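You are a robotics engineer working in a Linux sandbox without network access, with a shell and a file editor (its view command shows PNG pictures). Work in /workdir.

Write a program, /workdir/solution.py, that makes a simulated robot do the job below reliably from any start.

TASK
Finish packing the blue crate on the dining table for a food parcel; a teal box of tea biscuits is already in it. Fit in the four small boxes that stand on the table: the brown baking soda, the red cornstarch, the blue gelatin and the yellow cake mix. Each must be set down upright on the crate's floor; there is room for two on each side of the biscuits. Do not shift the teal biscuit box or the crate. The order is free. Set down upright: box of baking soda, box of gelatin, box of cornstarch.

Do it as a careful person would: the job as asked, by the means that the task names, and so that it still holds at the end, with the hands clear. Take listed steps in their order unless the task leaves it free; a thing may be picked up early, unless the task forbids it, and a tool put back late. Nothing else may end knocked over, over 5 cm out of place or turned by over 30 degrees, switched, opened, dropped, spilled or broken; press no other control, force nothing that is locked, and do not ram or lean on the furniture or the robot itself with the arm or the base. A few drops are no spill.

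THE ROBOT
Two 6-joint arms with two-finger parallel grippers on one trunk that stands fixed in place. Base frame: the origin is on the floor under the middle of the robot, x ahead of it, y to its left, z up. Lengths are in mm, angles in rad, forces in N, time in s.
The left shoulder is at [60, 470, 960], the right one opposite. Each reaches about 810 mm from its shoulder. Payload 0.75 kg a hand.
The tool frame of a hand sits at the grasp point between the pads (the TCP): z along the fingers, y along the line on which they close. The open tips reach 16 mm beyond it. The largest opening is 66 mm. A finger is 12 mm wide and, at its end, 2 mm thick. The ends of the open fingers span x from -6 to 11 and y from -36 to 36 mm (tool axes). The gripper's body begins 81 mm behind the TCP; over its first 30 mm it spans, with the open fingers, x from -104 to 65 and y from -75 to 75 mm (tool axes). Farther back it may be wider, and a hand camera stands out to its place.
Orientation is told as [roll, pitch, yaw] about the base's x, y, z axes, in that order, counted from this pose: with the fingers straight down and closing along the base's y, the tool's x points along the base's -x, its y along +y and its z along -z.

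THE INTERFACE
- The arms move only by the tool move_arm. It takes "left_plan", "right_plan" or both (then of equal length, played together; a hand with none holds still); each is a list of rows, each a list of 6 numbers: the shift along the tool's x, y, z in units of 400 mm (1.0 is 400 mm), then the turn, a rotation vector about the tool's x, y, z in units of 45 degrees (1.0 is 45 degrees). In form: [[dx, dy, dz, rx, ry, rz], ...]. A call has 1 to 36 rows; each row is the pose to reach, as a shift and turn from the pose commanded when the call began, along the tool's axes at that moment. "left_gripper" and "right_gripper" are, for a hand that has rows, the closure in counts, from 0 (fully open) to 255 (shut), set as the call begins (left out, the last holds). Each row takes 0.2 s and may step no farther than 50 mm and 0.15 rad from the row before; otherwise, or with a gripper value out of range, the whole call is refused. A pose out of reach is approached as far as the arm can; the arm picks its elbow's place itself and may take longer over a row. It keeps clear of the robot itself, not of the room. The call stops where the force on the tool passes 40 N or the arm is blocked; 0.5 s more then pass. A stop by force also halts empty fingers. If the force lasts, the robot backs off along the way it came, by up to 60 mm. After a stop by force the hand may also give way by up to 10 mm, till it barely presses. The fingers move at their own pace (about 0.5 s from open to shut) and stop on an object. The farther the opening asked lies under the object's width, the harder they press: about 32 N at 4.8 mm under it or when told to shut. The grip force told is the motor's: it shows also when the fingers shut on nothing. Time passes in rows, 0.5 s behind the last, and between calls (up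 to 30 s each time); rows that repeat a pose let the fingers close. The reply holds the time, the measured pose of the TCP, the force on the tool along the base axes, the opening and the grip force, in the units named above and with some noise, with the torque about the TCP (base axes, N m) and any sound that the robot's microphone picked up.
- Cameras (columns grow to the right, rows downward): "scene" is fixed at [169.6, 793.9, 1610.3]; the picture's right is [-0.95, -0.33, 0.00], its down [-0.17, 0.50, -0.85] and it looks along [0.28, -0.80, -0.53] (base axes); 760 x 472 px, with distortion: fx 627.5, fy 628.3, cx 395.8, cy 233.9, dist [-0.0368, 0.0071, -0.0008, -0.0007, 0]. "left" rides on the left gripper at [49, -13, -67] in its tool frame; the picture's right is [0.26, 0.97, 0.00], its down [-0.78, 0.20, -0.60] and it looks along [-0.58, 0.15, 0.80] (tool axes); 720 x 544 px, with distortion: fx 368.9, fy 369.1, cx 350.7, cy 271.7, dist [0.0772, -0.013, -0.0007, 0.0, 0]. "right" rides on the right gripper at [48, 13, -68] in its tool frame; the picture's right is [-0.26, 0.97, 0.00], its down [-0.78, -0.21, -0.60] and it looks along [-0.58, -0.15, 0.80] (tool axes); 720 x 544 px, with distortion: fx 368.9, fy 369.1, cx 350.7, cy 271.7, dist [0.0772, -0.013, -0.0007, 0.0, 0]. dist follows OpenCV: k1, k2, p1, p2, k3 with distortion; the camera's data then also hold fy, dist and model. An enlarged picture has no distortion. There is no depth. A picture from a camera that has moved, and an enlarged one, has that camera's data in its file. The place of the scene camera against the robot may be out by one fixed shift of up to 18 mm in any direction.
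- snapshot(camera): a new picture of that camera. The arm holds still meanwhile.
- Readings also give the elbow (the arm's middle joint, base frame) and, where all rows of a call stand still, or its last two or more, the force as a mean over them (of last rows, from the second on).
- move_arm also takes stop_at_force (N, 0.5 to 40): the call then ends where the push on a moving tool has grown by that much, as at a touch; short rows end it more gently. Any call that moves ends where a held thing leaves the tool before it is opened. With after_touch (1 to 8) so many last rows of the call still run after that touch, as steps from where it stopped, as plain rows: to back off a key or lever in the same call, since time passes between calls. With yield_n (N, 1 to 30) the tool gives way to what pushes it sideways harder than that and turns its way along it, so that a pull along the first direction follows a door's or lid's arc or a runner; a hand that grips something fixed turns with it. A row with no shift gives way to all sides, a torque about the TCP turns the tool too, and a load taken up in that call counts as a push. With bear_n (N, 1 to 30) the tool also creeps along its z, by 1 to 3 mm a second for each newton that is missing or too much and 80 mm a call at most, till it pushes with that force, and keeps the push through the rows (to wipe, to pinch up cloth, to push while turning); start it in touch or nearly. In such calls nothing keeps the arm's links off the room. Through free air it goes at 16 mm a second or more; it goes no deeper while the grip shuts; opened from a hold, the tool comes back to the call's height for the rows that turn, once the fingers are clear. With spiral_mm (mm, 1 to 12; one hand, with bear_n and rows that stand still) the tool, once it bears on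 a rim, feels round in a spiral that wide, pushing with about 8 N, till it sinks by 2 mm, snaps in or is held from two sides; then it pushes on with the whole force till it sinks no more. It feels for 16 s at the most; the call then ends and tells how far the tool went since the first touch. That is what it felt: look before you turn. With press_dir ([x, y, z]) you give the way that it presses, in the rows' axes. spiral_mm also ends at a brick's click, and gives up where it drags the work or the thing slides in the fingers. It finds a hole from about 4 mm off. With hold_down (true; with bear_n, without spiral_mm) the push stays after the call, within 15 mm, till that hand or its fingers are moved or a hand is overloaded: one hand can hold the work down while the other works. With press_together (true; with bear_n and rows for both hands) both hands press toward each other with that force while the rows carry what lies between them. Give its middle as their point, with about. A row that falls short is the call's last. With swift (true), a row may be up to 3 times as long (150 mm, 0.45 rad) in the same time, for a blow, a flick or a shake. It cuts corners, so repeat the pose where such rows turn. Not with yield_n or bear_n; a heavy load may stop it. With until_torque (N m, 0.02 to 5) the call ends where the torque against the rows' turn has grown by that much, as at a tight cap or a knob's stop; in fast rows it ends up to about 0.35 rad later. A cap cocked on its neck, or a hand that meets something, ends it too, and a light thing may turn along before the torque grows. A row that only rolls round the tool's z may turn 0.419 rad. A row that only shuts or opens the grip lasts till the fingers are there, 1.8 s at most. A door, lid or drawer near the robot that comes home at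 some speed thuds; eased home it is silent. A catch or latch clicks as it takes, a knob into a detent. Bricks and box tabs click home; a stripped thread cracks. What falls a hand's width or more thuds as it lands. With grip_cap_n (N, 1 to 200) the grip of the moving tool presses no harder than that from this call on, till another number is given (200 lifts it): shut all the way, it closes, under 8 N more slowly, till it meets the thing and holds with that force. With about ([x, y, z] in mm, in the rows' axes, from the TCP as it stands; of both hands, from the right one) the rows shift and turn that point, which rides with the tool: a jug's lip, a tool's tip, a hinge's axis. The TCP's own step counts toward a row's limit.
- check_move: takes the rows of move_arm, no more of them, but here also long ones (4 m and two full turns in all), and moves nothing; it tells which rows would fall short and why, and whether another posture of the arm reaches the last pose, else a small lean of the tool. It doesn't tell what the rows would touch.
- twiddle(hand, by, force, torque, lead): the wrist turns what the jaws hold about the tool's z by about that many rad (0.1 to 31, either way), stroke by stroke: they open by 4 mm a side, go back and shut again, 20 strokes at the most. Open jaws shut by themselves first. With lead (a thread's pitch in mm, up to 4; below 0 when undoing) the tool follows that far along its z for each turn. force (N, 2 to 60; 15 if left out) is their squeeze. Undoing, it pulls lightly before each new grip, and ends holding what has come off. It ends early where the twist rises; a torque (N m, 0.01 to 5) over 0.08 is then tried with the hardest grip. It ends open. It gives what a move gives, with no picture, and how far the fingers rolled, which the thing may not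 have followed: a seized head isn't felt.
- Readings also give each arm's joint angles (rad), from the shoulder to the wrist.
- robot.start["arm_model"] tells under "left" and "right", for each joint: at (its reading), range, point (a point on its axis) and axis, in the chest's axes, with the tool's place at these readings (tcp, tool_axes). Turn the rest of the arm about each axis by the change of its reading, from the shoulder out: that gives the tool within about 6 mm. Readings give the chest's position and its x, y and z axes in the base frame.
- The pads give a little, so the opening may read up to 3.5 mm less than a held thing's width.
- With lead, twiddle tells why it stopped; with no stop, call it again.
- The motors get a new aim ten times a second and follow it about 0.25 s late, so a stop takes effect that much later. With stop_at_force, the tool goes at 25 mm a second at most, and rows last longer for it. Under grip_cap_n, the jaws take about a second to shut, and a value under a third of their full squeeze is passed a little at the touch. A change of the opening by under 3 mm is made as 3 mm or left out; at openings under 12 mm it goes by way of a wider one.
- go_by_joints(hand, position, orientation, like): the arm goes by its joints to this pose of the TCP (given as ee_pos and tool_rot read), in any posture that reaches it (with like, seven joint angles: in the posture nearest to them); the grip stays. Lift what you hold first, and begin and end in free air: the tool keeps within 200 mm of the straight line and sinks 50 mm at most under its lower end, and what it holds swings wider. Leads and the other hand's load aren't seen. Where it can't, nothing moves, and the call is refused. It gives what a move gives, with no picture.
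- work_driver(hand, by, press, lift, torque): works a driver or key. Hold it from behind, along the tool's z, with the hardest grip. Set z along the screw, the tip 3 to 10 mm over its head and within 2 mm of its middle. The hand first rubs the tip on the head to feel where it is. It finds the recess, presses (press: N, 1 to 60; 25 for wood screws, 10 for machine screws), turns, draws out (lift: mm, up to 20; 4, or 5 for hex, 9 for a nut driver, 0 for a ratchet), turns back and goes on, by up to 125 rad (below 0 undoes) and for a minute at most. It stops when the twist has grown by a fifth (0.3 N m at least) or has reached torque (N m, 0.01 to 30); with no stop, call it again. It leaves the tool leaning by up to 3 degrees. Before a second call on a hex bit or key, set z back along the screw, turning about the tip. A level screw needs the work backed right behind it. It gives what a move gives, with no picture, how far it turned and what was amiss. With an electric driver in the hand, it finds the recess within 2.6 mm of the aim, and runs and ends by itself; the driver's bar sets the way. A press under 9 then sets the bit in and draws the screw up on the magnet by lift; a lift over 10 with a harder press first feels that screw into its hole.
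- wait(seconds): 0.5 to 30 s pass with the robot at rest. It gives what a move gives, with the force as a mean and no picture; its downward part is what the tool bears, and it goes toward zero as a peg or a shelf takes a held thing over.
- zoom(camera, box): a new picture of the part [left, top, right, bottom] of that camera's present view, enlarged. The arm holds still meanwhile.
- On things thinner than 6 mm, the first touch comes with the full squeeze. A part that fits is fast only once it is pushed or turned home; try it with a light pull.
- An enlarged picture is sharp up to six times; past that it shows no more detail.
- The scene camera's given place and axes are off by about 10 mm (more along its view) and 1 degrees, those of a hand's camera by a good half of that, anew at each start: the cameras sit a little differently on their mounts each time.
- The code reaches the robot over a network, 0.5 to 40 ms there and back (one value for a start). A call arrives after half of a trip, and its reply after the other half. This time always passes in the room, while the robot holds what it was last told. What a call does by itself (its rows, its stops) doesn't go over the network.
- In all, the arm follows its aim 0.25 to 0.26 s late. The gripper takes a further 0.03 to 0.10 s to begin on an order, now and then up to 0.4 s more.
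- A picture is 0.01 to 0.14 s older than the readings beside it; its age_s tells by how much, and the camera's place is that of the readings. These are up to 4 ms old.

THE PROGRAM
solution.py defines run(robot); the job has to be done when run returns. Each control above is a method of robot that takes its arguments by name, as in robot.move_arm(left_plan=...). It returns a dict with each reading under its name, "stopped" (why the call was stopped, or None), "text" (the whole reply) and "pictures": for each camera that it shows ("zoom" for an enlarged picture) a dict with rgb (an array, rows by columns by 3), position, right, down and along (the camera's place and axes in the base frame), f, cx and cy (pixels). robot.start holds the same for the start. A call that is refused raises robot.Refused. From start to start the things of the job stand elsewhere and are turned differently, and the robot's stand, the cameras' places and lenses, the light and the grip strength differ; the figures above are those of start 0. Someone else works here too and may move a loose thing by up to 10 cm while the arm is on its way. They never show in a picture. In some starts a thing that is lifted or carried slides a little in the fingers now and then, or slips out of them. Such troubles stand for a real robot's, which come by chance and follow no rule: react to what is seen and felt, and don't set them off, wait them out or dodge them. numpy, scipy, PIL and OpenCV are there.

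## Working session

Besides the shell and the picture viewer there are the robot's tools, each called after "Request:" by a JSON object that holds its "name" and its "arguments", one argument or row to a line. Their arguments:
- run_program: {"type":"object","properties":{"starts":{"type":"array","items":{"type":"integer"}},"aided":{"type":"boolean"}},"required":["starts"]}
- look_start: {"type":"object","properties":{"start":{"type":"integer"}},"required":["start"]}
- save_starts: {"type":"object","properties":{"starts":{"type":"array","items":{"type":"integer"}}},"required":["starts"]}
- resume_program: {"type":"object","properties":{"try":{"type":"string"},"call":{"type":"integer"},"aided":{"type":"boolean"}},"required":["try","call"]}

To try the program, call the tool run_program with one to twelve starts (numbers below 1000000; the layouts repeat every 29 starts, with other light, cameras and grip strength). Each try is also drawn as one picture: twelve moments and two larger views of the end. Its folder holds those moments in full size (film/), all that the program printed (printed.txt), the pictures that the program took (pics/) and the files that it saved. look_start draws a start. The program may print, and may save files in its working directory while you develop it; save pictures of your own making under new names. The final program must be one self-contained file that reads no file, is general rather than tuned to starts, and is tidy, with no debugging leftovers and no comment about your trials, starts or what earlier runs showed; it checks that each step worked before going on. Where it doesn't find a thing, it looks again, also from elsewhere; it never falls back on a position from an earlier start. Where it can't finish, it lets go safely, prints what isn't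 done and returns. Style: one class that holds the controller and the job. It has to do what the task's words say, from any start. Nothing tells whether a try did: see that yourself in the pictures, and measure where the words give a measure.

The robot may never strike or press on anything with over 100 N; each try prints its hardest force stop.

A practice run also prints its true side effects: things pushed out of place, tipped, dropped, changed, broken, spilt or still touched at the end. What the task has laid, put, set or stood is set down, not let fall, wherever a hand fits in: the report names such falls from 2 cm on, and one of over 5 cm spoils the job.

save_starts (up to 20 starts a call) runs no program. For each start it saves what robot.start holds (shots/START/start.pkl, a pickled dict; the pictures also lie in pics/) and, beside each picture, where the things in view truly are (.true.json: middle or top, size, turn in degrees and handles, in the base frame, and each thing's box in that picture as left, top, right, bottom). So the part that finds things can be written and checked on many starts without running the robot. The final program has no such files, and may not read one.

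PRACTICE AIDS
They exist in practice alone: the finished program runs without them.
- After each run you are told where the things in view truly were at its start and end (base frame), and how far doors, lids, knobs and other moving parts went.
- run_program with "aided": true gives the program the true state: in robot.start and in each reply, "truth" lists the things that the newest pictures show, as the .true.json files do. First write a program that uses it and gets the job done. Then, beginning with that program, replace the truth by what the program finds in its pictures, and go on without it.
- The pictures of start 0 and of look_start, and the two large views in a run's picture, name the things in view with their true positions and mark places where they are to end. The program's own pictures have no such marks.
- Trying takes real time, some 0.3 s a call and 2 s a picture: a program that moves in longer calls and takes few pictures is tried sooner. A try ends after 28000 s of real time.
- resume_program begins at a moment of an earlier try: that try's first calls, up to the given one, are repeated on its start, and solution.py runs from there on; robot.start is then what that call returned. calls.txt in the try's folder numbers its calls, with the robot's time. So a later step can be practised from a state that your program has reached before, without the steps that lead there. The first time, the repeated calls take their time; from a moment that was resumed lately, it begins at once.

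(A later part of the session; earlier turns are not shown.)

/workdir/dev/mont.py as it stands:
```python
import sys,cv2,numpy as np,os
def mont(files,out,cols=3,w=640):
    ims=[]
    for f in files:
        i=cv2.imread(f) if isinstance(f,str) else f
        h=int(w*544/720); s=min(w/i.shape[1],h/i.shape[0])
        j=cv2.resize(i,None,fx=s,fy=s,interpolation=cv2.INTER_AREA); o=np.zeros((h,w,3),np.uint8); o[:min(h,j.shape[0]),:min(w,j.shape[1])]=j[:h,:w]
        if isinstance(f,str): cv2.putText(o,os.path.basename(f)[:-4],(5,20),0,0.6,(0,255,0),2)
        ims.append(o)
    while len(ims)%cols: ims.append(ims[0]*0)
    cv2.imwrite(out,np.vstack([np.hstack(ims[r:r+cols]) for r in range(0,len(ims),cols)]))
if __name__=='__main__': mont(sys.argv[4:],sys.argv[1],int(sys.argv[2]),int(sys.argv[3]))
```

```bash
cd /workdir; cat dev/lib.py; cat dev/t_det.py; cat layouts.txt; cat solution.py; cat dev/exp_joint.py | head -5
```

```text
import sys,glob; sys.path.insert(0,'/workdir/dev')
import os; os.environ['OMP_NUM_THREADS']='1'; os.environ['OPENBLAS_NUM_THREADS']='1'
import pickle, json, time
for f in sorted(glob.glob('/workdir/src/*.py')): exec(compile(open(f).read(),f,'exec'))
from mont import mont
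cv2.setNumThreads(1)
np.set_printoptions(precision=1,suppress=True,linewidth=200)
def draw(im,view,model,rel,hidden=lambda P,e:np.zeros(len(P),bool),col=(0,255,0),k=1):
    e=visible_edges(view,model,rel,hidden)
    for p,n in zip(e.pixel,e.normal):
        t=n[::-1]*(1,-1)*1.5
        cv2.line(im,tuple((((p-t+.5)*k-.5)*16).astype(int)),tuple((((p+t+.5)*k-.5)*16).astype(int)),col,1,cv2.LINE_AA,4)
def bgr(view,k=1): return cv2.resize(view.image[:,:,::-1].clip(0,255).astype(np.uint8),None,fx=k,fy=k)
def overlay(p,v,k=1):
    im=bgr(v,k)
    for n in p.anchor: draw(im,v,MODELS[n],inverse(p.camera(v))@p.where(n,view=v),k=k)
    return im
def truth(s):
    th={}
    for ss in (s%29,s%29+29):
      for f in glob.glob(f'/workdir/shots/{ss}/pics/*.true.json'):
        for t in json.load(open(f))['things']:
            n='crate' if 'crate' in t['name'] else 'biscuits' if 'biscuit' in t['name'] else t['name'][7:]
            th[n]=pose(turn(2,(t['yaw']-90*(n=='biscuits'))*DEG),t['centre'])
    th.setdefault('biscuits',shifted(th['crate'],-11*EZ))
    return th
def err(A,B): return np.r_[A[:3,3]-B[:3,3],wrap(yaw_of(A)-yaw_of(B),np.pi)/DEG]
def support_picture(p,v,names,k=1):
    global visible_edges
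    im=bgr(v,k); keep=visible_edges; last=[]
    def spy(*a): e=keep(*a); last.append(e); return e
    for n in names:
        globals()['visible_edges']=spy; last.clear(); f=p.measure(v,n); globals()['visible_edges']=keep
        if not f: continue
        e=last[-1]; pl,w=edge_candidates(v,e,6); sh=np.hypot(.9,.35*e.scale)
        tot=(w*np.exp(-.5*((pl-(e.jacobian@f.step)[:,None])/sh[:,None])**2)).sum(-1); tr=tot/(tot+.08)
        for q,t in zip(e.pixel,tr): cv2.circle(im,tuple((((q+.5)*k-.5)*16).astype(int)),24,(0,int(255*min(1,2*t)),int(255*min(1,2-2*t))),-1,cv2.LINE_AA,4)
        cv2.putText(im,'%.2f/%d'%(f.support,f.count),tuple(np.clip(e.pixel.mean(0)*k,20,600).astype(int)),0,.6,(255,255,255),2)
    return im
from lib import *
for s in range(int(sys.argv[1]),40,int(sys.argv[2])):
    d=pickle.load(open(f'../shots/{s}/start.pkl','rb')); th=truth(s); t0=time.time()
    p=Packer(Record(start=d)); views=[p.view_of(c,d['pictures'][c]) for c in ('scene','left','right')]
    ok=p.find_crate(views); t1=time.time()
    if not ok: print(s,'NO CRATE'); continue
    r=[p.follow('crate',[v]) for v in views]; b=[p.follow('biscuits',[v]) for v in views]
    spots=grid(np.array([560,-100,TABLE_HEIGHT+70]),(270,520),10)
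    p.find_boxes(list(BOXES),views,spots,turn(2,np.arange(0,180,15)*DEG)); miss=[n for n in BOXES if n not in p.anchor]; t2=time.time()
    e0=inverse(p.where('crate'))
    print(s,'crate',err(p.where('crate'),th['crate']),' '.join('%.2f/%d'%(x.share,x.due) for x in r+b),'miss',miss,'%.1f %.1f'%(t1-t0,t2-t1))
    print('    ',*['%s %s %.2f/%d'%(n[:4],err(th['crate']@e0@p.where(n),th[n]),*(lambda r:(r.share,r.due))(p.follow(n,views))) for n in BOXES if n in p.anchor],flush=True)
    mont([overlay(p,v)//(2-v.usable[...,None]) for v in views],f'../pics/det{s}.png',3,660)
0 L [284.9, 54.7, 1050.2] R [276.7, -757.9, 1105.3] cam [ 169.6  793.9 1610.3] [-0.2, 0.1, 959.8]
     box of baking soda [757.0, -353.0, 825.0] [85.0, 45.0, 140.0] -129.0 [755.0, 895.0]
     box of cake mix [493.0, 76.0, 825.0] [85.0, 45.0, 140.0] -87.0 [755.0, 895.0]
     box of cornstarch [447.0, -270.0, 825.0] [85.0, 45.0, 140.0] -174.0 [755.0, 895.0]
     box of gelatin [650.0, 120.0, 825.0] [85.0, 45.0, 140.0] 0.0 [755.0, 895.0]
     box of tea biscuits [580.0, -100.0, 794.0] [150.0, 45.0, 70.0] 90.0 [759.0, 829.0]
     recycling crate [580.0, -100.0, 805.0] [260.0, 200.0, 100.0] 0.0 [755.0, 855.0]
1 L [282.4, 68.1, 1050.0] R [283.1, -758.0, 1060.3] cam [ 490.5 -979.5 1631.3] [-0.1, -0.0, 960.1]
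     box of baking soda [660.0, -422.0, 825.0] [85.0, 45.0, 140.0] -172.0 [755.0, 895.0]
     box of cake mix [483.0, 165.0, 825.0] [85.0, 45.0, 140.0] -167.0 [755.0, 895.0]
     box of cornstarch [472.0, -318.0, 825.0] [85.0, 45.0, 140.0] -90.0 [755.0, 895.0]
     box of gelatin [593.0, 213.0, 825.0] [85.0, 45.0, 140.0] -174.0 [755.0, 895.0]
     box of tea biscuits [580.0, -100.0, 794.0] [150.0, 45.0, 70.0] 90.0 [759.0, 829.0]
     recycling crate [580.0, -100.0, 805.0] [260.0, 200.0, 100.0] 0.0 [755.0, 855.0]
2 L [289.8, 21.9, 1072.3] R [280.7, -310.3, 1147.7] cam [  376.  -1064.9  1629.5] [0.2, 0.0, 960.1]
     box of baking soda [452.0, -390.0, 825.0] [85.0, 45.0, 140.0] 90.0 [755.0, 895.0]
     box of cake mix [400.0, 70.0, 825.0] [85.0, 45.0, 140.0] 0.0 [755.0, 895.0]
     box of cornstarch [349.0, -413.0, 825.0] [85.0, 45.0, 140.0] 14.0 [755.0, 895.0]
     box of gelatin [534.0, 96.0, 825.0] [85.0, 45.0, 140.0] 164.0 [755.0, 895.0]
     box of tea biscuits [480.0, -150.0, 794.0] [150.0, 45.0, 70.0] 90.0 [759.0, 829.0]
     recycling crate [480.0, -150.0, 805.0] [260.0, 200.0, 100.0] 0.0 [755.0, 855.0]
3 L [280.1, 75.1, 1050.3] R [294.9, -197.2, 1141.5] cam [1629.9  -84.5 1206.6] [0.2, -0.1, 959.9]
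     box of baking soda [556.0, -340.0, 825.0] [85.0, 45.0, 140.0] -180.0 [755.0, 895.0]
     box of cake mix [503.0, 67.0, 825.0] [85.0, 45.0, 140.0] 86.0 [755.0, 895.0]
     box of cornstarch [460.0, -424.0, 825.0] [85.0, 45.0, 140.0] -86.0 [755.0, 895.0]
     box of gelatin [635.0, 216.0, 825.0] [85.0, 45.0, 140.0] -76.0 [755.0, 895.0]
     box of tea biscuits [530.0, -100.0, 794.0] [150.0, 45.0, 70.0] 90.0 [759.0, 829.0]
     recycling crate [530.0, -100.0, 805.0] [260.0, 200.0, 100.0] 0.0 [755.0, 855.0]
4 L [278.9, 80.1, 1050.5] R [313.9, -730.6, 1039.9] cam [ 243.5  940.6 1516.5] [0.0, 0.0, 960.1]
     box of baking soda [720.0, -262.0, 825.0] [85.0, 45.0, 140.0] 6.0 [755.0, 895.0]
     box of cake mix [476.0, 176.0, 825.0] [85.0, 45.0, 140.0] 13.0 [755.0, 895.0]
     box of cornstarch [424.0, -268.0, 825.0] [85.0, 45.0, 140.0] 179.0 [755.0, 895.0]
     box of gelatin [619.0, 215.0, 825.0] [85.0, 45.0, 140.0] -82.0 [755.0, 895.0]
     box of tea biscuits [530.0, 0.0, 794.0] [150.0, 45.0, 70.0] 90.0 [759.0, 829.0]
     recycling crate [530.0, 0.0, 805.0] [260.0, 200.0, 100.0] 0.0 [755.0, 855.0]
5 L [281.9, 69.6, 1079.4] R [399.1, -288.5, 1051.5] cam [  243.  -1404.   1817.8] [0.1, -0.0, 960.1]
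     box of baking soda [582.0, -362.0, 825.0] [85.0, 45.0, 140.0] -18.0 [755.0, 895.0]
     box of cake mix [429.0, 112.0, 825.0] [85.0, 45.0, 140.0] 0.0 [755.0, 895.0]
     box of cornstarch [458.0, -343.0, 825.0] [85.0, 45.0, 140.0] 50.0 [755.0, 895.0]
     box of gelatin [600.0, 70.0, 825.0] [85.0, 45.0, 140.0] 0.0 [755.0, 895.0]
     box of tea biscuits [530.0, -150.0, 794.0] [150.0, 45.0, 70.0] 90.0 [759.0, 829.0]
     recycling crate [530.0, -150.0, 805.0] [260.0, 200.0, 100.0] 0.0 [755.0, 855.0]
6 L [285.5, 51.6, 1049.8] R [331.4, -254.8, 1102.8] cam [  402.1 -1462.3  1797.5] [-0.1, 0.1, 959.9]
     box of baking soda [600.0, -370.0, 825.0] [85.0, 45.0, 140.0] 0.0 [755.0, 895.0]
     box of cake mix [402.0, 56.0, 825.0] [85.0, 45.0, 140.0] -178.0 [755.0, 895.0]
     box of cornstarch [485.0, -361.0, 825.0] [85.0, 45.0, 140.0] -78.0 [755.0, 895.0]
     box of gelatin [654.0, 154.0, 825.0] [85.0, 45.0, 140.0] 128.0 [755.0, 895.0]
     box of tea biscuits [530.0, -150.0, 794.0] [150.0, 45.0, 70.0] 90.0 [759.0, 829.0]
     recycling crate [530.0, -150.0, 805.0] [260.0, 200.0, 100.0] 0.0 [755.0, 855.0]
7 L [283.4, 62.3, 1050.0] R [321.6, -267.3, 1124.7] cam [ 710.1  573.5 1269.2] [-0.0, -0.1, 960.0]
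     box of baking soda [674.0, -316.0, 825.0] [85.0, 45.0, 140.0] -85.0 [755.0, 895.0]
     box of cake mix [416.0, 78.0, 825.0] [85.0, 45.0, 140.0] -40.0 [755.0, 895.0]
     box of cornstarch [442.0, -350.0, 825.0] [85.0, 45.0, 140.0] 0.0 [755.0, 895.0]
     box of gelatin [581.0, 32.0, 825.0] [85.0, 45.0, 140.0] 99.0 [755.0, 895.0]
     box of tea biscuits [530.0, -150.0, 794.0] [150.0, 45.0, 70.0] 90.0 [759.0, 829.0]
     recycling crate [530.0, -150.0, 805.0] [260.0, 200.0, 100.0] 0.0 [755.0, 855.0]
8 L [280.5, 74.5, 1050.7] R [422.4, -337.0, 1051.6] cam [1168.4 -303.  1165. ] [0.1, -0.0, 959.9]
     box of baking soda [579.0, -375.0, 825.0] [85.0, 45.0, 140.0] 129.0 [755.0, 895.0]
     box of cake mix [459.0, 169.0, 825.0] [85.0, 45.0, 140.0] 84.0 [755.0, 895.0]
     box of cornstarch [406.0, -386.0, 825.0] [85.0, 45.0, 140.0] 93.0 [755.0, 895.0]
     box of gelatin [600.0, 120.0, 825.0] [85.0, 45.0, 140.0] 0.0 [755.0, 895.0]
     box of tea biscuits [530.0, -100.0, 794.0] [150.0, 45.0, 70.0] 90.0 [759.0, 829.0]
     recycling crate [530.0, -100.0, 805.0] [260.0, 200.0, 100.0] 0.0 [755.0, 855.0]
9 L [289.7, 23.1, 1049.6] R [325.7, -303.0, 1153.2] cam [ 439.   907.7 1563.9] [-0.2, -0.1, 959.9]
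     box of baking soda [681.0, -362.0, 825.0] [85.0, 45.0, 140.0] -161.0 [755.0, 895.0]
     box of cake mix [427.0, 113.0, 825.0] [85.0, 45.0, 140.0] 133.0 [755.0, 895.0]
     box of cornstarch [424.0, -381.0, 825.0] [85.0, 45.0, 140.0] -2.0 [755.0, 895.0]
     box of gelatin [600.0, 70.0, 825.0] [85.0, 45.0, 140.0] 0.0 [755.0, 895.0]
     box of tea biscuits [530.0, -150.0, 794.0] [150.0, 45.0, 70.0] 90.0 [759.0, 829.0]
     recycling crate [530.0, -150.0, 805.0] [260.0, 200.0, 100.0] 0.0 [755.0, 855.0]
10 L [263.6, 122.4, 1114.1] R [313.2, -731.1, 1038.8] cam [  501.  -1308.7  1722.1] [-0.1, -0.1, 960.1]
     box of baking soda [650.0, -270.0, 825.0] [85.0, 45.0, 140.0] 0.0 [755.0, 895.0]
     box of cake mix [561.0, 262.0, 825.0] [85.0, 45.0, 140.0] 143.0 [755.0, 895.0]
     box of cornstarch [500.0, -270.0, 825.0] [85.0, 45.0, 140.0] 0.0 [755.0, 895.0]
     box of gelatin [686.0, 168.0, 825.0] [85.0, 45.0, 140.0] -53.0 [755.0, 895.0]
     recycling crate [580.0, -50.0, 805.0] [260.0, 200.0, 100.0] 0.0 [755.0, 855.0]
11 L [280.0, 75.9, 1050.6] R [311.9, -732.0, 1038.9] cam [ 627.9  600.8 1499.9] [0.0, -0.1, 960.0]
     box of baking soda [719.0, -209.0, 825.0] [85.0, 45.0, 140.0] 178.0 [755.0, 895.0]
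     box of cake mix [517.0, 246.0, 825.0] [85.0, 45.0, 140.0] 50.0 [755.0, 895.0]
     box of cornstarch [500.0, -270.0, 825.0] [85.0, 45.0, 140.0] 0.0 [755.0, 895.0]
     box of gelatin [637.0, 113.0, 825.0] [85.0, 45.0, 140.0] -100.0 [755.0, 895.0]
     box of tea biscuits [580.0, -50.0, 794.0] [150.0, 45.0, 70.0] 90.0 [759.0, 829.0]
     recycling crate [580.0, -50.0, 805.0] [260.0, 200.0, 100.0] 0.0 [755.0, 855.0]
12 L [279.3, 78.4, 1083.0] R [277.7, -756.2, 1090.5] cam [  897.1 -1624.3  1943.8] [0.0, 0.1, 959.9]
     box of baking soda [695.0, -345.0, 825.0] [85.0, 45.0, 140.0] -161.0 [755.0, 895.0]
     box of cake mix [450.0, 120.0, 825.0] [85.0, 45.0, 140.0] 0.0 [755.0, 895.0]
     box of cornstarch [398.0, -262.0, 825.0] [85.0, 45.0, 140.0] 106.0 [755.0, 895.0]
     box of gelatin [600.0, 120.0, 825.0] [85.0, 45.0, 140.0] 0.0 [755.0, 895.0]
     box of tea biscuits [530.0, -100.0, 794.0] [150.0, 45.0, 70.0] 90.0 [759.0, 829.0]
     recycling crate [530.0, -100.0, 805.0] [260.0, 200.0, 100.0] 0.0 [755.0, 855.0]
13 L [329.9, 129.4, 1050.3] R [333.5, -709.8, 1039.5] cam [-253.2  450.1 1158. ] [-0.0, -0.1, 959.9]
     box of baking soda [586.0, -280.0, 825.0] [85.0, 45.0, 140.0] 1.0 [755.0, 895.0]
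     box of cake mix [497.0, 232.0, 825.0] [85.0, 45.0, 140.0] 87.0 [755.0, 895.0]
     box of cornstarch [436.0, -148.0, 825.0] [85.0, 45.0, 140.0] 82.0 [755.0, 895.0]
     box of gelatin [693.0, 226.0, 825.0] [85.0, 45.0, 140.0] -77.0 [755.0, 895.0]
     box of tea biscuits [580.0, 50.0, 794.0] [150.0, 45.0, 70.0] 90.0 [759.0, 829.0]
     recycling crate [580.0, 50.0, 805.0] [260.0, 200.0, 100.0] 0.0 [755.0, 855.0]
14 L [336.3, 111.0, 1050.6] R [230.5, -677.4, 1138.6] cam [ 368.5  815.6 1769.7] [-0.1, -0.2, 960.1]
     box of baking soda [698.0, -317.0, 825.0] [85.0, 45.0, 140.0] 0.0 [755.0, 895.0]
     box of cake mix [534.0, 121.0, 825.0] [85.0, 45.0, 140.0] -99.0 [755.0, 895.0]
     box of cornstarch [523.0, -299.0, 825.0] [85.0, 45.0, 140.0] -175.0 [755.0, 895.0]
     box of gelatin [685.0, 189.0, 825.0] [85.0, 45.0, 140.0] -173.0 [755.0, 895.0]
     box of tea biscuits [580.0, -100.0, 794.0] [150.0, 45.0, 70.0] 90.0 [759.0, 829.0]
     recycling crate [580.0, -100.0, 805.0] [260.0, 200.0, 100.0] 0.0 [755.0, 855.0]
15 L [279.1, 80.7, 1051.0] R [340.6, -243.6, 1082.7] cam [ 509.   791.  1749.3] [0.1, 0.0, 960.0]
     box of baking soda [696.0, -257.0, 825.0] [85.0, 45.0, 140.0] -162.0 [755.0, 895.0]
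     box of cake mix [501.0, 181.0, 825.0] [85.0, 45.0, 140.0] -87.0 [755.0, 895.0]
     box of cornstarch [481.0, -359.0, 825.0] [85.0, 45.0, 140.0] -168.0 [755.0, 895.0]
     box of gelatin [600.0, 120.0, 825.0] [85.0, 45.0, 140.0] 0.0 [755.0, 895.0]
     box of tea biscuits [530.0, -100.0, 794.0] [150.0, 45.0, 70.0] 90.0 [759.0, 829.0]
     recycling crate [530.0, -100.0, 805.0] [260.0, 200.0, 100.0] 0.0 [755.0, 855.0]
16 L [289.7, 13.5, 1049.3] R [356.8, -359.0, 1095.9] cam [ 241.3 1117.3 1802.8] [0.0, 0.1, 959.9]
     box of baking soda [600.0, -370.0, 825.0] [85.0, 45.0, 140.0] 0.0 [755.0, 895.0]
     box of cake mix [531.0, 0.0, 825.0] [85.0, 45.0, 140.0] 4.0 [755.0, 895.0]
     box of cornstarch [459.0, -419.0, 825.0] [85.0, 45.0, 140.0] 98.0 [755.0, 895.0]
     box of gelatin [558.0, 90.0, 825.0] [85.0, 45.0, 140.0] 130.0 [755.0, 895.0]
     box of tea biscuits [530.0, -150.0, 794.0] [150.0, 45.0, 70.0] 90.0 [759.0, 829.0]
     recycling crate [530.0, -150.0, 805.0] [260.0, 200.0, 100.0] 0.0 [755.0, 855.0]
17 L [284.7, 54.2, 1073.5] R [198.0, -700.6, 1136.4] cam [  449.2 -1150.2  1325.2] [-0.1, -0.1, 960.1]
     box of baking soda [685.0, -327.0, 825.0] [85.0, 45.0, 140.0] 174.0 [755.0, 895.0]
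     box of cake mix [402.0, 75.0, 825.0] [85.0, 45.0, 140.0] 92.0 [755.0, 895.0]
     box of cornstarch [468.0, -362.0, 825.0] [85.0, 45.0, 140.0] 14.0 [755.0, 895.0]
     box of gelatin [503.0, 12.0, 825.0] [85.0, 45.0, 140.0] 171.0 [755.0, 895.0]
     box of tea biscuits [530.0, -150.0, 794.0] [150.0, 45.0, 70.0] 90.0 [759.0, 829.0]
     recycling crate [530.0, -150.0, 805.0] [260.0, 200.0, 100.0] 0.0 [755.0, 855.0]
18 L [335.1, 113.5, 1051.1] R [285.7, -755.6, 1038.4] cam [  727.7 -1371.   1681. ] [-0.1, -0.1, 960.1]
     box of baking soda [732.0, -309.0, 825.0] [85.0, 45.0, 140.0] -87.0 [755.0, 895.0]
     box of cake mix [500.0, 120.0, 825.0] [85.0, 45.0, 140.0] 0.0 [755.0, 895.0]
     box of cornstarch [543.0, -421.0, 825.0] [85.0, 45.0, 140.0] 141.0 [755.0, 895.0]
     box of gelatin [589.0, 252.0, 825.0] [85.0, 45.0, 140.0] -171.0 [755.0, 895.0]
     box of tea biscuits [580.0, -100.0, 794.0] [150.0, 45.0, 70.0] 90.0 [759.0, 829.0]
     recycling crate [580.0, -100.0, 805.0] [260.0, 200.0, 100.0] 0.0 [755.0, 855.0]
19 L [314.6, 163.2, 1051.3] R [336.8, -707.7, 1068.9] cam [1447.2 -840.6 1654.3] [-0.0, 0.0, 960.0]
     box of baking soda [650.0, -170.0, 825.0] [85.0, 45.0, 140.0] 0.0 [755.0, 895.0]
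< truncated lines 187-289 >
...0.1, 960.0]
     box of baking soda [582.0, -362.0, 825.0] [85.0, 45.0, 140.0] -18.0 [755.0, 895.0]
     box of cake mix [429.0, 112.0, 825.0] [85.0, 45.0, 140.0] 0.0 [755.0, 895.0]
     box of cornstarch [458.0, -343.0, 825.0] [85.0, 45.0, 140.0] 50.0 [755.0, 895.0]
     box of gelatin [600.0, 70.0, 825.0] [85.0, 45.0, 140.0] 0.0 [755.0, 895.0]
     box of tea biscuits [530.0, -150.0, 794.0] [150.0, 45.0, 70.0] 90.0 [759.0, 829.0]
     recycling crate [530.0, -150.0, 805.0] [260.0, 200.0, 100.0] 0.0 [755.0, 855.0]
35 L [289.4, 23.8, 1049.2] R [279.8, -216.9, 1149.6] cam [ 326.3 -894.8 1209.7] [-0.0, -0.0, 959.9]
     box of baking soda [600.0, -370.0, 825.0] [85.0, 45.0, 140.0] 0.0 [755.0, 895.0]
     box of cake mix [402.0, 56.0, 825.0] [85.0, 45.0, 140.0] -178.0 [755.0, 895.0]
     box of cornstarch [485.0, -361.0, 825.0] [85.0, 45.0, 140.0] -78.0 [755.0, 895.0]
     box of gelatin [654.0, 154.0, 825.0] [85.0, 45.0, 140.0] 128.0 [755.0, 895.0]
     box of tea biscuits [530.0, -150.0, 794.0] [150.0, 45.0, 70.0] 90.0 [759.0, 829.0]
     recycling crate [530.0, -150.0, 805.0] [260.0, 200.0, 100.0] 0.0 [755.0, 855.0]
36 L [289.6, 12.9, 1048.8] R [202.9, -697.6, 1141.9] cam [1484.5  384.  1284.7] [-0.0, -0.1, 959.9]
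     box of baking soda [674.0, -316.0, 825.0] [85.0, 45.0, 140.0] -85.0 [755.0, 895.0]
     box of cake mix [416.0, 78.0, 825.0] [85.0, 45.0, 140.0] -40.0 [755.0, 895.0]
     box of cornstarch [442.0, -350.0, 825.0] [85.0, 45.0, 140.0] 0.0 [755.0, 895.0]
     box of gelatin [581.0, 32.0, 825.0] [85.0, 45.0, 140.0] 99.0 [755.0, 895.0]
     box of tea biscuits [530.0, -150.0, 794.0] [150.0, 45.0, 70.0] 90.0 [759.0, 829.0]
     recycling crate [530.0, -150.0, 805.0] [260.0, 200.0, 100.0] 0.0 [755.0, 855.0]
37 L [288.2, 34.0, 1080.9] R [347.5, -233.0, 1088.8] cam [1660.7 -250.5 1906.3] [0.1, -0.0, 960.0]
     box of baking soda [579.0, -375.0, 825.0] [85.0, 45.0, 140.0] 129.0 [755.0, 895.0]
     box of cake mix [459.0, 169.0, 825.0] [85.0, 45.0, 140.0] 84.0 [755.0, 895.0]
     box of cornstarch [406.0, -386.0, 825.0] [85.0, 45.0, 140.0] 93.0 [755.0, 895.0]
     box of gelatin [600.0, 120.0, 825.0] [85.0, 45.0, 140.0] 0.0 [755.0, 895.0]
     box of tea biscuits [530.0, -100.0, 794.0] [150.0, 45.0, 70.0] 90.0 [759.0, 829.0]
     recycling crate [530.0, -100.0, 805.0] [260.0, 200.0, 100.0] 0.0 [755.0, 855.0]
38 L [289.9, 17.7, 1049.7] R [345.5, -307.7, 1052.2] cam [ 602.3  670.9 1173.1] [-0.1, -0.1, 960.0]
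     box of baking soda [681.0, -362.0, 825.0] [85.0, 45.0, 140.0] -161.0 [755.0, 895.0]
     box of cake mix [427.0, 113.0, 825.0] [85.0, 45.0, 140.0] 133.0 [755.0, 895.0]
     box of cornstarch [424.0, -381.0, 825.0] [85.0, 45.0, 140.0] -2.0 [755.0, 895.0]
     box of gelatin [600.0, 70.0, 825.0] [85.0, 45.0, 140.0] 0.0 [755.0, 895.0]
     box of tea biscuits [530.0, -150.0, 794.0] [150.0, 45.0, 70.0] 90.0 [759.0, 829.0]
     recycling crate [530.0, -150.0, 805.0] [260.0, 200.0, 100.0] 0.0 [755.0, 855.0]
39 L [326.5, 137.7, 1050.8] R [313.2, -731.4, 1038.8] cam [  17.6 -751.6 1643.8] [-0.0, 0.0, 960.1]
     box of baking soda [650.0, -270.0, 825.0] [85.0, 45.0, 140.0] 0.0 [755.0, 895.0]
     box of cake mix [561.0, 262.0, 825.0] [85.0, 45.0, 140.0] 143.0 [755.0, 895.0]
     box of cornstarch [500.0, -270.0, 825.0] [85.0, 45.0, 140.0] 0.0 [755.0, 895.0]
     box of gelatin [686.0, 168.0, 825.0] [85.0, 45.0, 140.0] -53.0 [755.0, 895.0]
     box of tea biscuits [580.0, -50.0, 794.0] [150.0, 45.0, 70.0] 90.0 [759.0, 829.0]
     recycling crate [580.0, -50.0, 805.0] [260.0, 200.0, 100.0] 0.0 [755.0, 855.0]
"""Pack four small boxes upright into the blue crate, two on each side of the biscuits.

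The arm's readings and the cameras' given places are too rough for the few millimetres of room in the crate.  So the
edges of the crate, the boxes and the fingers are fitted in every picture, and one Kalman filter keeps the places of
the things together with the errors of the arms and cameras.  All moves are planned and corrected in that estimate.

Lengths are in mm, angles in rad, poses are 4 x 4 matrices in the base frame.
"""
import itertools
from types import SimpleNamespace as Record

import cv2
import numpy as np
from scipy.spatial.transform import Rotation

DEG = np.pi / 180
EX, EY, EZ = np.eye(3)
HANDS = ("left", "right")

# The things: half sizes, and the colours of their print.
BOX = np.array([42.5, 22.5, 70.0])
CRATE = np.array([130.0, 100.0, 50.0])
BISCUITS = np.array([22.5, 75.0, 35.0])
WALL = 4.0
TABLE_HEIGHT = 755.0
BOXES = {"baking soda": "brown", "cornstarch": "red", "gelatin": "navy", "cake mix": "yellow"}

# Hue and its tolerance in degrees, then the ranges of saturation and value.
COLOURS = {
    "brown": (26, 6, 0.22, 1.0, 0.15, 0.92),
    "red": (8, 8, 0.30, 1.0, 0.20, 1.0),
    "yellow": (37, 6, 0.38, 1.0, 0.40, 1.0),
    "navy": (204, 14, 0.10, 0.75, 0.05, 0.72),
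    "pale": (42, 22, 0.0, 0.50, 0.42, 1.0),
    "teal": (181, 9, 0.35, 1.0, 0.25, 1.0),
    "blue": (207, 8, 0.42, 1.0, 0.15, 1.0),
    "dark": (0, 180, 0.0, 1.0, 0.0, 0.40),
    "any": (0, 180, 0.0, 1.0, 0.0, 1.0),
}
COLOUR_NAMES = list(COLOURS)
COLOUR_TABLE = np.array(list(COLOURS.values()), np.float32)
PALE, ANY = COLOUR_NAMES.index("pale"), COLOUR_NAMES.index("any")


# ---------------------------------------------------------------------------------------------------------------------
# Poses


def turn(axis, angle):
    """Rotation matrices about the x, y or z axis (0, 1, 2), for one angle or an array of them."""
    angle = np.asarray(angle, float)
    i, j = (axis + 1) % 3, (axis + 2) % 3
    out = np.zeros(angle.shape + (3, 3))
    out[..., axis, axis] = 1
    out[..., i, i] = out[..., j, j] = np.cos(angle)
    out[..., j, i] = np.sin(angle)
    out[..., i, j] = -np.sin(angle)
    return out


def pose(rotation=np.eye(3), position=(0, 0, 0)):
    rotation, position = np.asarray(rotation, float), np.asarray(position, float)
    out = np.zeros(np.broadcast_shapes(rotation.shape[:-2], position.shape[:-1]) + (4, 4))
    out[..., :3, :3], out[..., :3, 3], out[..., 3, 3] = rotation, position, 1
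    return out


def inverse(p):
    back = np.swapaxes(p[..., :3, :3], -1, -2)
    return pose(back, -(back @ p[..., :3, 3:])[..., 0])


def shifted(p, shift):
    return pose(p[..., :3, :3], p[..., :3, 3] + shift)


def step_pose(step):
    """The pose of a shift and a rotation vector."""
    return pose(Rotation.from_rotvec(step[..., 3:]).as_matrix(), step[..., :3])


def pose_step(p):
    return np.concatenate([p[..., :3, 3], Rotation.from_matrix(p[..., :3, :3]).as_rotvec()], -1)


def carry(p, points):
    """Points (n x 3) of a frame, in the frame that its pose or poses are given in."""
    return points @ np.swapaxes(p[..., :3, :3], -1, -2) + p[..., None, :3, 3]


def unit(v):
    return v / (np.linalg.norm(v, axis=-1, keepdims=True) + 1e-9)


def wrap(angle, period=2 * np.pi):
    return (angle + period / 2) % period - period / 2


def yaw_of(p):
    return np.arctan2(p[..., 1, 0], p[..., 0, 0])


def tilt_of(p):
    return np.arccos(np.clip(p[..., 2, 2], -1, 1))


def corners(half):
    return np.array(list(itertools.product((-1, 1), repeat=3))) * half



# ---------------------------------------------------------------------------------------------------------------------
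# The arms

SHOULDER = {"left": np.array([60.0, 470.0, 960.0]), "right": np.array([60.0, -470.0, 960.0])}
JOINT_SIGN = {"left": np.array([-1, 1, 1, -1, 1, -1]), "right": np.ones(6)}
JOINT_LOW = np.array([-3.054, -1.815, 0.035, -3.054, -1.833, -3.054])
JOINT_HIGH = np.array([3.054, 1.222, 3.107, 3.054, 2.199, 3.054])
UPPER_ARM, FOREARM, HAND = np.array([60.0, 0.0, 300.0]), 300.0, 199.7
DOWN = np.diag([-1.0, 1.0, -1.0])
OPEN = 66.0
PADS = np.array([3.0, 0.0, 12.0])

# Balls (centre in the tool's frame, radius) that cover a finger, counted from its pad, and the gripper's body.
FINGER_BALLS = np.array([(0, 1.5, 13.5, 3), (6, 1.5, 13.5, 3), (-2, 5, 4, 4), (6, 5, 4, 4), (-5, 8, -8, 6),
                         (7, 8, -8, 6), (-9, 12, -24, 8), (9, 12, -24, 8)]
                        + [(x, 17, z, 11) for x in (-17, 0, 17) for z in (-42, -60)], float)
BODY_BALLS = np.array([(x, y, -86, 19) for x in (-12, 12) for y in (-57, -28, 0, 28, 57)]
                      + [(54, y, -82, 13) for y in (-13, 13)] + [(35, 0, -95, 18), (-84, 0, -119, 33), (-50, 0, -115, 28)]
                      + [(0, 0, z, 40) for z in (-128, -164, -200)], float)


def tool_axes(heading, lean):
    """Fingers that close level and lean from straight down toward a heading."""
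    return turn(2, heading) @ turn(1, -np.asarray(lean)) @ DOWN


def arm_chain(hand, joints):
    """The elbow, the wrist and the tool's pose at these joint angles."""
    q = np.moveaxis(joints, -1, 0)
    upper = turn(2, q[0]) @ turn(1, q[1])
    lower = upper @ turn(1, q[2])
    elbow = SHOULDER[hand] + upper @ UPPER_ARM
    wrist = elbow + lower[..., 2] * FOREARM
    axes = lower @ turn(2, q[3]) @ turn(1, q[4]) @ turn(2, q[5])
    return elbow, wrist, pose(axes, wrist + axes[..., 2] * HAND)


def tool_at(hand, joints):
    return arm_chain(hand, joints)[2]


def joints_for(hand, tool):
    """The joint angles for tool poses, for both ways to bend the wrist, and the stretch from shoulder to wrist."""
    wrist = tool[..., :3, 3] - HAND * tool[..., :3, 2] - SHOULDER[hand]
    stretch = np.linalg.norm(wrist, axis=-1)
    upper, crank = np.linalg.norm(UPPER_ARM), np.arctan2(UPPER_ARM[0], UPPER_ARM[2])
    at_shoulder = np.arccos(np.clip((upper ** 2 + stretch ** 2 - FOREARM ** 2) / (2 * upper * stretch), -1, 1))
    at_elbow = np.arccos(np.clip((stretch ** 2 - upper ** 2 - FOREARM ** 2) / (2 * upper * FOREARM), -1, 1))
    waist = np.arctan2(wrist[..., 1], wrist[..., 0])
    lift, bend = np.arccos(wrist[..., 2] / stretch) - at_shoulder - crank, at_elbow + crank
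    rest = np.swapaxes(turn(2, waist) @ turn(1, lift + bend), -1, -2) @ tool[..., :3, :3]
    ways = [np.stack([waist, lift, bend, np.arctan2(s * rest[..., 1, 2], s * rest[..., 0, 2]),
                      s * np.arccos(np.clip(rest[..., 2, 2], -1, 1)),
                      np.arctan2(s * rest[..., 2, 1], -s * rest[..., 2, 0])], -1) for s in (1, -1)]
    return np.stack(ways, -2), stretch


def joints_along(hand, tools, joints):
    """The joint angles that follow a row of tool poses without a jump, beginning near these."""
    path = []
    for ways in joints_for(hand, tools)[0]:
        steps = wrap(ways - joints)
        joints = joints + steps[np.argmin(np.abs(steps).sum(-1))]
        path.append(joints)


def joint_room(joints):
    return np.minimum(joints - JOINT_LOW, JOINT_HIGH - joints).min(-1)


def hand_balls(width):
    finger = FINGER_BALLS + (0, width / 2, 0, 0)
    return np.concatenate([finger, finger * (1, -1, 1, 1), BODY_BALLS])


def arm_balls(hand, joints, width):
    """The centres and radii of balls that cover the gripper (first) and the arm."""
    elbow, wrist, tool = arm_chain(hand, joints)
    own, shares = hand_balls(width), np.linspace(0, 1, 7)[:-1, None]
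    links = [end[..., None, :] * (1 - shares) + start[..., None, :] * shares
             for start, end in ((wrist, elbow), (SHOULDER[hand], elbow))]
    return np.concatenate([carry(tool, own[:, :3]), *links], -2), np.r_[own[:, 3], np.full(2 * len(shares), 42.0)]


def block_distance(points, place, half):
    """Signed distances of points from a block."""
    beyond = np.abs((points - place[:3, 3]) @ place[:3, :3]) - half
    return np.linalg.norm(np.maximum(beyond, 0), axis=-1) + np.minimum(beyond.max(-1), 0)

import pickle
np.set_printoptions(precision=2,suppress=True,linewidth=200)
def run(robot):
    rd=lambda r,h: pose(Rotation.from_euler('xyz',r[h+'_tool_rot']).as_matrix()@DOWN,r[h+'_ee_pos'])
    jq=lambda r,h: np.delete(r[h+'_joint angles'],2)*JOINT_SIGN[h]
    cmd={h:rd(robot.start,h) for h in HANDS}; Q={h:jq(robot.start,h) for h in HANDS}; log=[]; out=open('out.txt','w')
    def go(h,q,tag,hold=3,check=False):
        q0=Q[h]; n=1
        while True:
            T=tool_at(h,q0+(q-q0)*np.linspace(0,1,n+1)[:,None]); d=pose_step(inverse(T[:-1])@T[1:])
            if np.linalg.norm(d[:,:3],axis=1).max()<35 and np.linalg.norm(d[:,3:],axis=1).max()<.1 and np.abs(q-q0).max()/n<.12: break
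            n+=1
        T=np.concatenate([T[1:]]+[T[-1:]]*hold)
        for k in range(0,len(T),24):
            rows=(pose_step(inverse(cmd[h])@T[k:k+24])/([400]*3+[np.pi/4]*3)).tolist()
            if check: print('CHECK',{a:b for a,b in robot.check_move(**{h+'_plan':rows}).items()},file=out)
            r=robot.move_arm(**{h+'_plan':rows}); cmd[h]=T[k:k+24][-1]
            extra=[l for l in r['text'].split('\n') if not l.startswith(('left_','right_','chest','time_s'))]
            if r['stopped'] or check: print(r['stopped'],extra,file=out)
        Q[h]=q; qq=joints_along(h,rd(r,h)[None],jq(r,h))[0]
        log.append((h,tag,q,jq(r,h),rd(r,h),r[h+'_wrist_force'],r['time_s']))
        print(h,tag,r['time_s'],'cmd',q/DEG,'lag',(q-jq(r,h))/DEG,'tcp',rd(r,h)[:3,3]-T[-1][:3,3],file=out)
        return r
    def ik(h,az,al,p,b=0): return joints_for(h,pose(tool_axes(az*DEG,al*DEG),p))[0][b]
    go('left',ik('left',-20,0,(330,430,1100)),'park')
    h='right'
    go(h,ik(h,20,0,(330,-400,1100)),'park')
    rng=np.random.default_rng(0)
    q=ik(h,10,30,(520,-300,1060)); go(h,q,'a')
    for j in range(6):
        for d in (1,.3,-.3,-.3,-.3,-.3,-.3,-1):
            q=q.copy(); q[j]+=d*DEG; go(h,q,'step%d'%j,hold=2)
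    for k in range(14):
        while True:
            T=pose(tool_axes(rng.uniform(-20,60)*DEG,rng.uniform(0,75)*DEG),(rng.uniform(350,700),rng.uniform(-450,0),rng.uniform(1020,1100)))
            w,s=joints_for(h,T)
            if s<595 and abs(w[0][3])<2 and w[0][4]>.3: break
        go(h,w[0],'rand')
    go(h,ik(h,0,30,(580,-400,1050)),'pos')
    go(h,ik(h,0,75,(600,-400,1000),1),'neg',check=True)
    go(h,ik(h,0,75,(640,-100,1000),1),'neg far',check=True)
    for y in (-50,-30,-20,-12,-6):
        print('stretch',joints_for(h,pose(tool_axes(0,75*DEG),(642,y,1000)))[1],file=out)
        go(h,ik(h,0,75,(642,y,1000),1),'stretch',check=True)
    go(h,ik(h,0,75,(640,-100,1000),1),'neg far')
    go(h,ik(h,0,75,(640,-100,1000),0),'flip',check=True)
    go(h,ik(h,0,75,(600,-250,1000),0),'flip2',check=True)
    for b in (1,0):
        q=ik(h,0,70,(600,-300,1020),b); T=tool_at(h,q)
        try:
            r=robot.go_by_joints(hand=h,position=T[:3,3].tolist(),orientation=Rotation.from_matrix(T[:3,:3]@DOWN).as_euler('xyz').tolist(),like=np.insert(q,2,0).tolist())
            print('byjoints',q/DEG,(q-jq(r,h))/DEG,r['text'],file=out); Q[h]=q; cmd[h]=T
        except robot.Refused as e: print('refused',e,file=out)
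        go(h,Q[h],'stay')
    pickle.dump(log,open('log.pkl','wb')); out.close()

import pickle
np.set_printoptions(precision=2,suppress=True,linewidth=200)
def run(robot):
    rd=lambda r,h: pose(Rotation.from_euler('xyz',r[h+'_tool_rot']).as_matrix()@DOWN,r[h+'_ee_pos'])
```

View /workdir/start0/pics/000_scene.png

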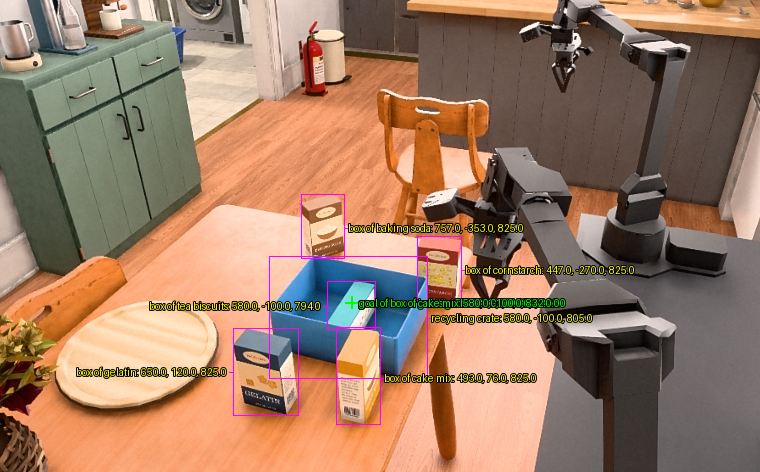

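```bash
cd /workdir; ls runs/005_start11/pics | head -40; ls runs/004_start8/pics | head -50; cat dev/mont.py; python - <<'E'
import sys; sys.path.insert(0,'dev')
import cv2,glob
from mont import mont
f=sorted(glob.glob('runs/005_start11/pics/*left.png'))
mont([cv2.imread(x) for x in f[:12]],'pics/m.png',4,400)
E
```

```text
000_left.json
000_left.png
000_right.json
000_right.png
000_scene.json
000_scene.png
015_left.json
015_left.png
021_left.json
021_left.png
027_left.json
027_left.png
032_left.json
032_left.png
038_left.json
038_left.png
044_left.json
044_left.png
050_left.json
050_left.png
055_left.json
055_left.png
061_left.json
061_left.png
067_left.json
067_left.png
073_left.json
073_left.png
078_left.json
078_left.png
084_left.json
084_left.png
095_right.json
095_right.png
101_right.json
101_right.png
106_right.json
106_right.png
112_right.json
112_right.png
000_left.json
000_left.png
000_right.json
000_right.png
000_scene.json
000_scene.png
001_zoom.json
001_zoom.png
002_zoom.json
002_zoom.png
003_zoom.json
003_zoom.png
004_zoom.json
004_zoom.png
005_zoom.json
005_zoom.png
006_zoom.json
006_zoom.png
008_zoom.json
008_zoom.png
011_zoom.json
011_zoom.png
013_zoom.json
013_zoom.png
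014_right.json
014_right.png
016_right.json
016_right.png
019_zoom.json
019_zoom.png
023_right.json
023_right.png
025_right.json
025_right.png
027_right.json
027_right.png
030_right.json
030_right.png
032_right.json
032_right.png
034_zoom.json
034_zoom.png
037_zoom.json
037_zoom.png
039_right.json
039_right.png
051_right.json
051_right.png
053_right.json
053_right.png
import sys,cv2,numpy as np,os
def mont(files,out,cols=3,w=640):
    ims=[]
    for f in files:
        i=cv2.imread(f) if isinstance(f,str) else f
        h=int(w*544/720); s=min(w/i.shape[1],h/i.shape[0])
        j=cv2.resize(i,None,fx=s,fy=s,interpolation=cv2.INTER_AREA); o=np.zeros((h,w,3),np.uint8); o[:min(h,j.shape[0]),:min(w,j.shape[1])]=j[:h,:w]
        if isinstance(f,str): cv2.putText(o,os.path.basename(f)[:-4],(5,20),0,0.6,(0,255,0),2)
        ims.append(o)
    while len(ims)%cols: ims.append(ims[0]*0)
    cv2.imwrite(out,np.vstack([np.hstack(ims[r:r+cols]) for r in range(0,len(ims),cols)]))
if __name__=='__main__': mont(sys.argv[4:],sys.argv[1],int(sys.argv[2]),int(sys.argv[3]))
```

View /workdir/pics/m.png

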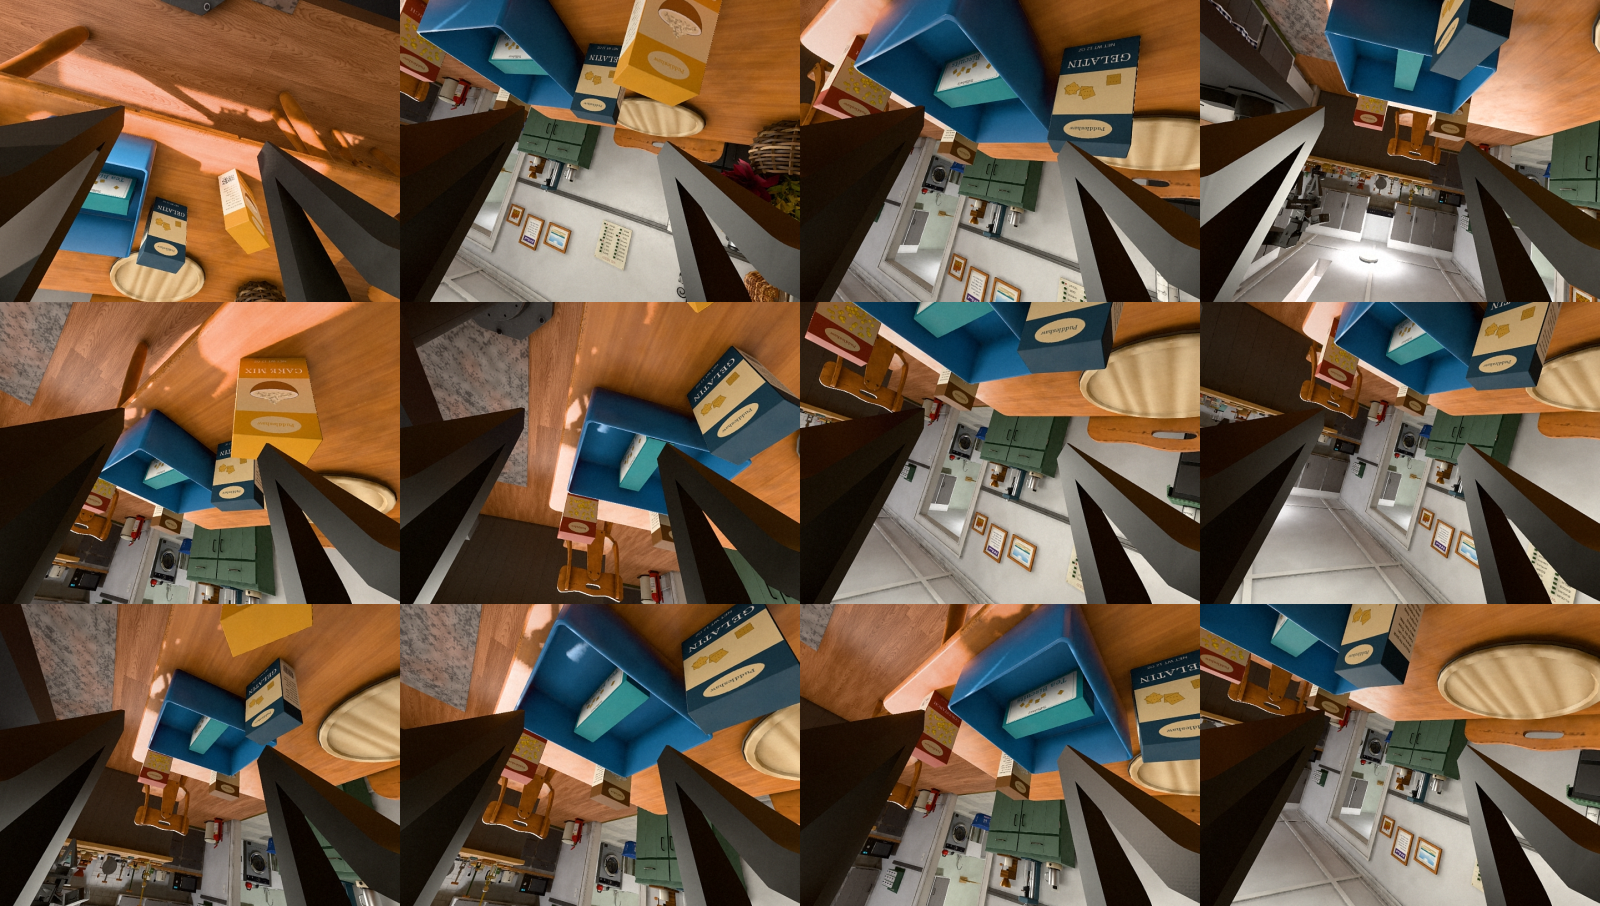

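```bash
cd /workdir/runs/004_start8; cat pics/000_scene.json; echo; for k in 001 002 003 004 005 006 008; do cat pics/${k}_zoom.json | tr -d ' \n'; python -c "import cv2;print(cv2.imread('pics/${k}_zoom.png').shape)"; done; head -20 calls.txt | cut -c1-200; cat ../006_start8/out.txt | grep -v '^right\|^left' | cut -c1-400 | tail -30
```

```text
{"position": [1168.4, -303.0, 1165.0], "right": [0.2573, 0.9663, 0.0], "down": [0.2222, -0.0592, -0.9732], "along": [-0.9404, 0.2504, -0.2299], "f": 627.5, "cx": 395.8, "cy": 233.9, "fy": 628.3, "dist": [-0.0368, 0.0071, -0.0008, -0.0007, 0], "model": "radial", "age_s": 0.084}
{"position":[1168.4,-303.0,1165.0],"right":[0.2573,0.9663,0.0],"down":[0.2222,-0.0592,-0.9732],"along":[-0.9404,0.2504,-0.2299],"f":1386.7,"cx":887.8,"cy":-82.6,"age_s":0.081}(473, 760, 3)
{"position":[1168.4,-303.0,1165.0],"right":[0.2573,0.9663,0.0],"down":[0.2222,-0.0592,-0.9732],"along":[-0.9404,0.2504,-0.2299],"f":1226.9,"cx":326.5,"cy":-18.7,"age_s":0.078}(473, 760, 3)
{"position":[1168.4,-303.0,1165.0],"right":[0.2573,0.9663,0.0],"down":[0.2222,-0.0592,-0.9732],"along":[-0.9404,0.2504,-0.2299],"f":1663.4,"cx":-223.7,"cy":-174.1,"age_s":0.074}(473, 760, 3)
{"position":[1168.4,-303.0,1165.0],"right":[0.2573,0.9663,0.0],"down":[0.2222,-0.0592,-0.9732],"along":[-0.9404,0.2504,-0.2299],"f":1751.4,"cx":1013.4,"cy":-142.7,"age_s":0.071}(473, 760, 3)
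{"position":[1168.4,-303.0,1165.0],"right":[0.2573,0.9663,0.0],"down":[0.2222,-0.0592,-0.9732],"along":[-0.9404,0.2504,-0.2299],"f":1951.7,"cx":-243.5,"cy":-94.3,"age_s":0.068}(473, 760, 3)
{"position":[1168.4,-303.0,1165.0],"right":[0.2573,0.9663,0.0],"down":[0.2222,-0.0592,-0.9732],"along":[-0.9404,0.2504,-0.2299],"f":1683.8,"cx":307.2,"cy":-201.6,"age_s":0.064}(473, 760, 3)
{"position":[1168.4,-303.0,1165.0],"right":[0.2573,0.9663,0.0],"down":[0.2222,-0.0592,-0.9732],"along":[-0.9404,0.2504,-0.2299],"f":1110.0,"cx":676.0,"cy":372.9,"age_s":0.084}(473, 760, 3)
1 0.0 s zoom
2 0.1 s zoom
3 0.1 s zoom
4 0.1 s zoom
5 0.1 s zoom
6 0.2 s zoom
7 3.7 s move_arm
8 3.7 s zoom
9 7.3 s move_arm
10 7.3 s zoom
11 8.4 s move_arm
12 8.4 s zoom
13 8.4 s snapshot
14 10.2 s move_arm
15 10.2 s snapshot
16 13.7 s move_arm
17 13.8 s zoom
18 17.3 s move_arm
19 20.8 s move_arm
20 20.8 s snapshot
None ["right joints allow a turn about the tool's z of: [3.316, -2.618]"]
CHECK {'stopped': None, 'text': 'every row is in reach', 'every row is in reach': '', 'pictures': {}}
None ["right joints allow a turn about the tool's z of: [4.363, -1.571]"]
stretch 579.8351075978436
CHECK {'stopped': None, 'text': 'every row is in reach', 'every row is in reach': '', 'pictures': {}}
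None ["right joints allow a turn about the tool's z of: [4.712, -1.396]"]
stretch 594.4819189874515
CHECK {'stopped': None, 'text': 'every row is in reach', 'every row is in reach': '', 'pictures': {}}
None ["right joints allow a turn about the tool's z of: [4.712, -1.222]"]
stretch 601.9208851693077
CHECK {'stopped': None, 'text': 'every row is in reach', 'every row is in reach': '', 'pictures': {}}
None ["right joints allow a turn about the tool's z of: [4.887, -1.222]"]
stretch 607.924955897521
CHECK {'stopped': None, 'text': 'every row is in reach', 'every row is in reach': '', 'pictures': {}}
None ["right joints allow a turn about the tool's z of: [0.0, -1.047]"]
stretch 612.4579593759909
CHECK {'stopped': None, 'text': 'every row is in reach', 'every row is in reach': '', 'pictures': {}}
None ["right joints allow a turn about the tool's z of: [0.0, -1.047]"]
CHECK {'stopped': None, 'text': 'every row is in reach', 'every row is in reach': '', 'pictures': {}}
None ["right joints allow a turn about the tool's z of: [1.571, -4.363]"]
CHECK {'stopped': None, 'text': 'every row is in reach', 'every row is in reach': '', 'pictures': {}}
None ["right joints allow a turn about the tool's z of: [1.222, -4.712]"]
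CHECK {'stopped': None, 'text': 'every row is in reach', 'every row is in reach': '', 'pictures': {}}
None ["right joints allow a turn about the tool's z of: [0.698, -5.236]"]
byjoints [ 25.76  13.94 105.71  73.44 -25.22 -62.43] [-0.14 -2.45  0.12  0.15 -0.12 -0.15] time_s: 146.5
chest position: [0.1, -0.0, 959.9]
chest axes: [[1.0, 0.0, 0.0], [0.0, 1.0, 0.0], [0.0, 0.0, 1.0]]
byjoints [  25.76   13.94  105.71 -106.56   25.22  117.57] [ 0.03 -2.16 -0.11 -0.97  0.41  0.86] time_s: 152.0
chest position: [0.1, -0.0, 959.9]
chest axes: [[1.0, 0.0, 0.0], [0.0, 1.0, 0.0], [0.0, 0.0, 1.0]]
```

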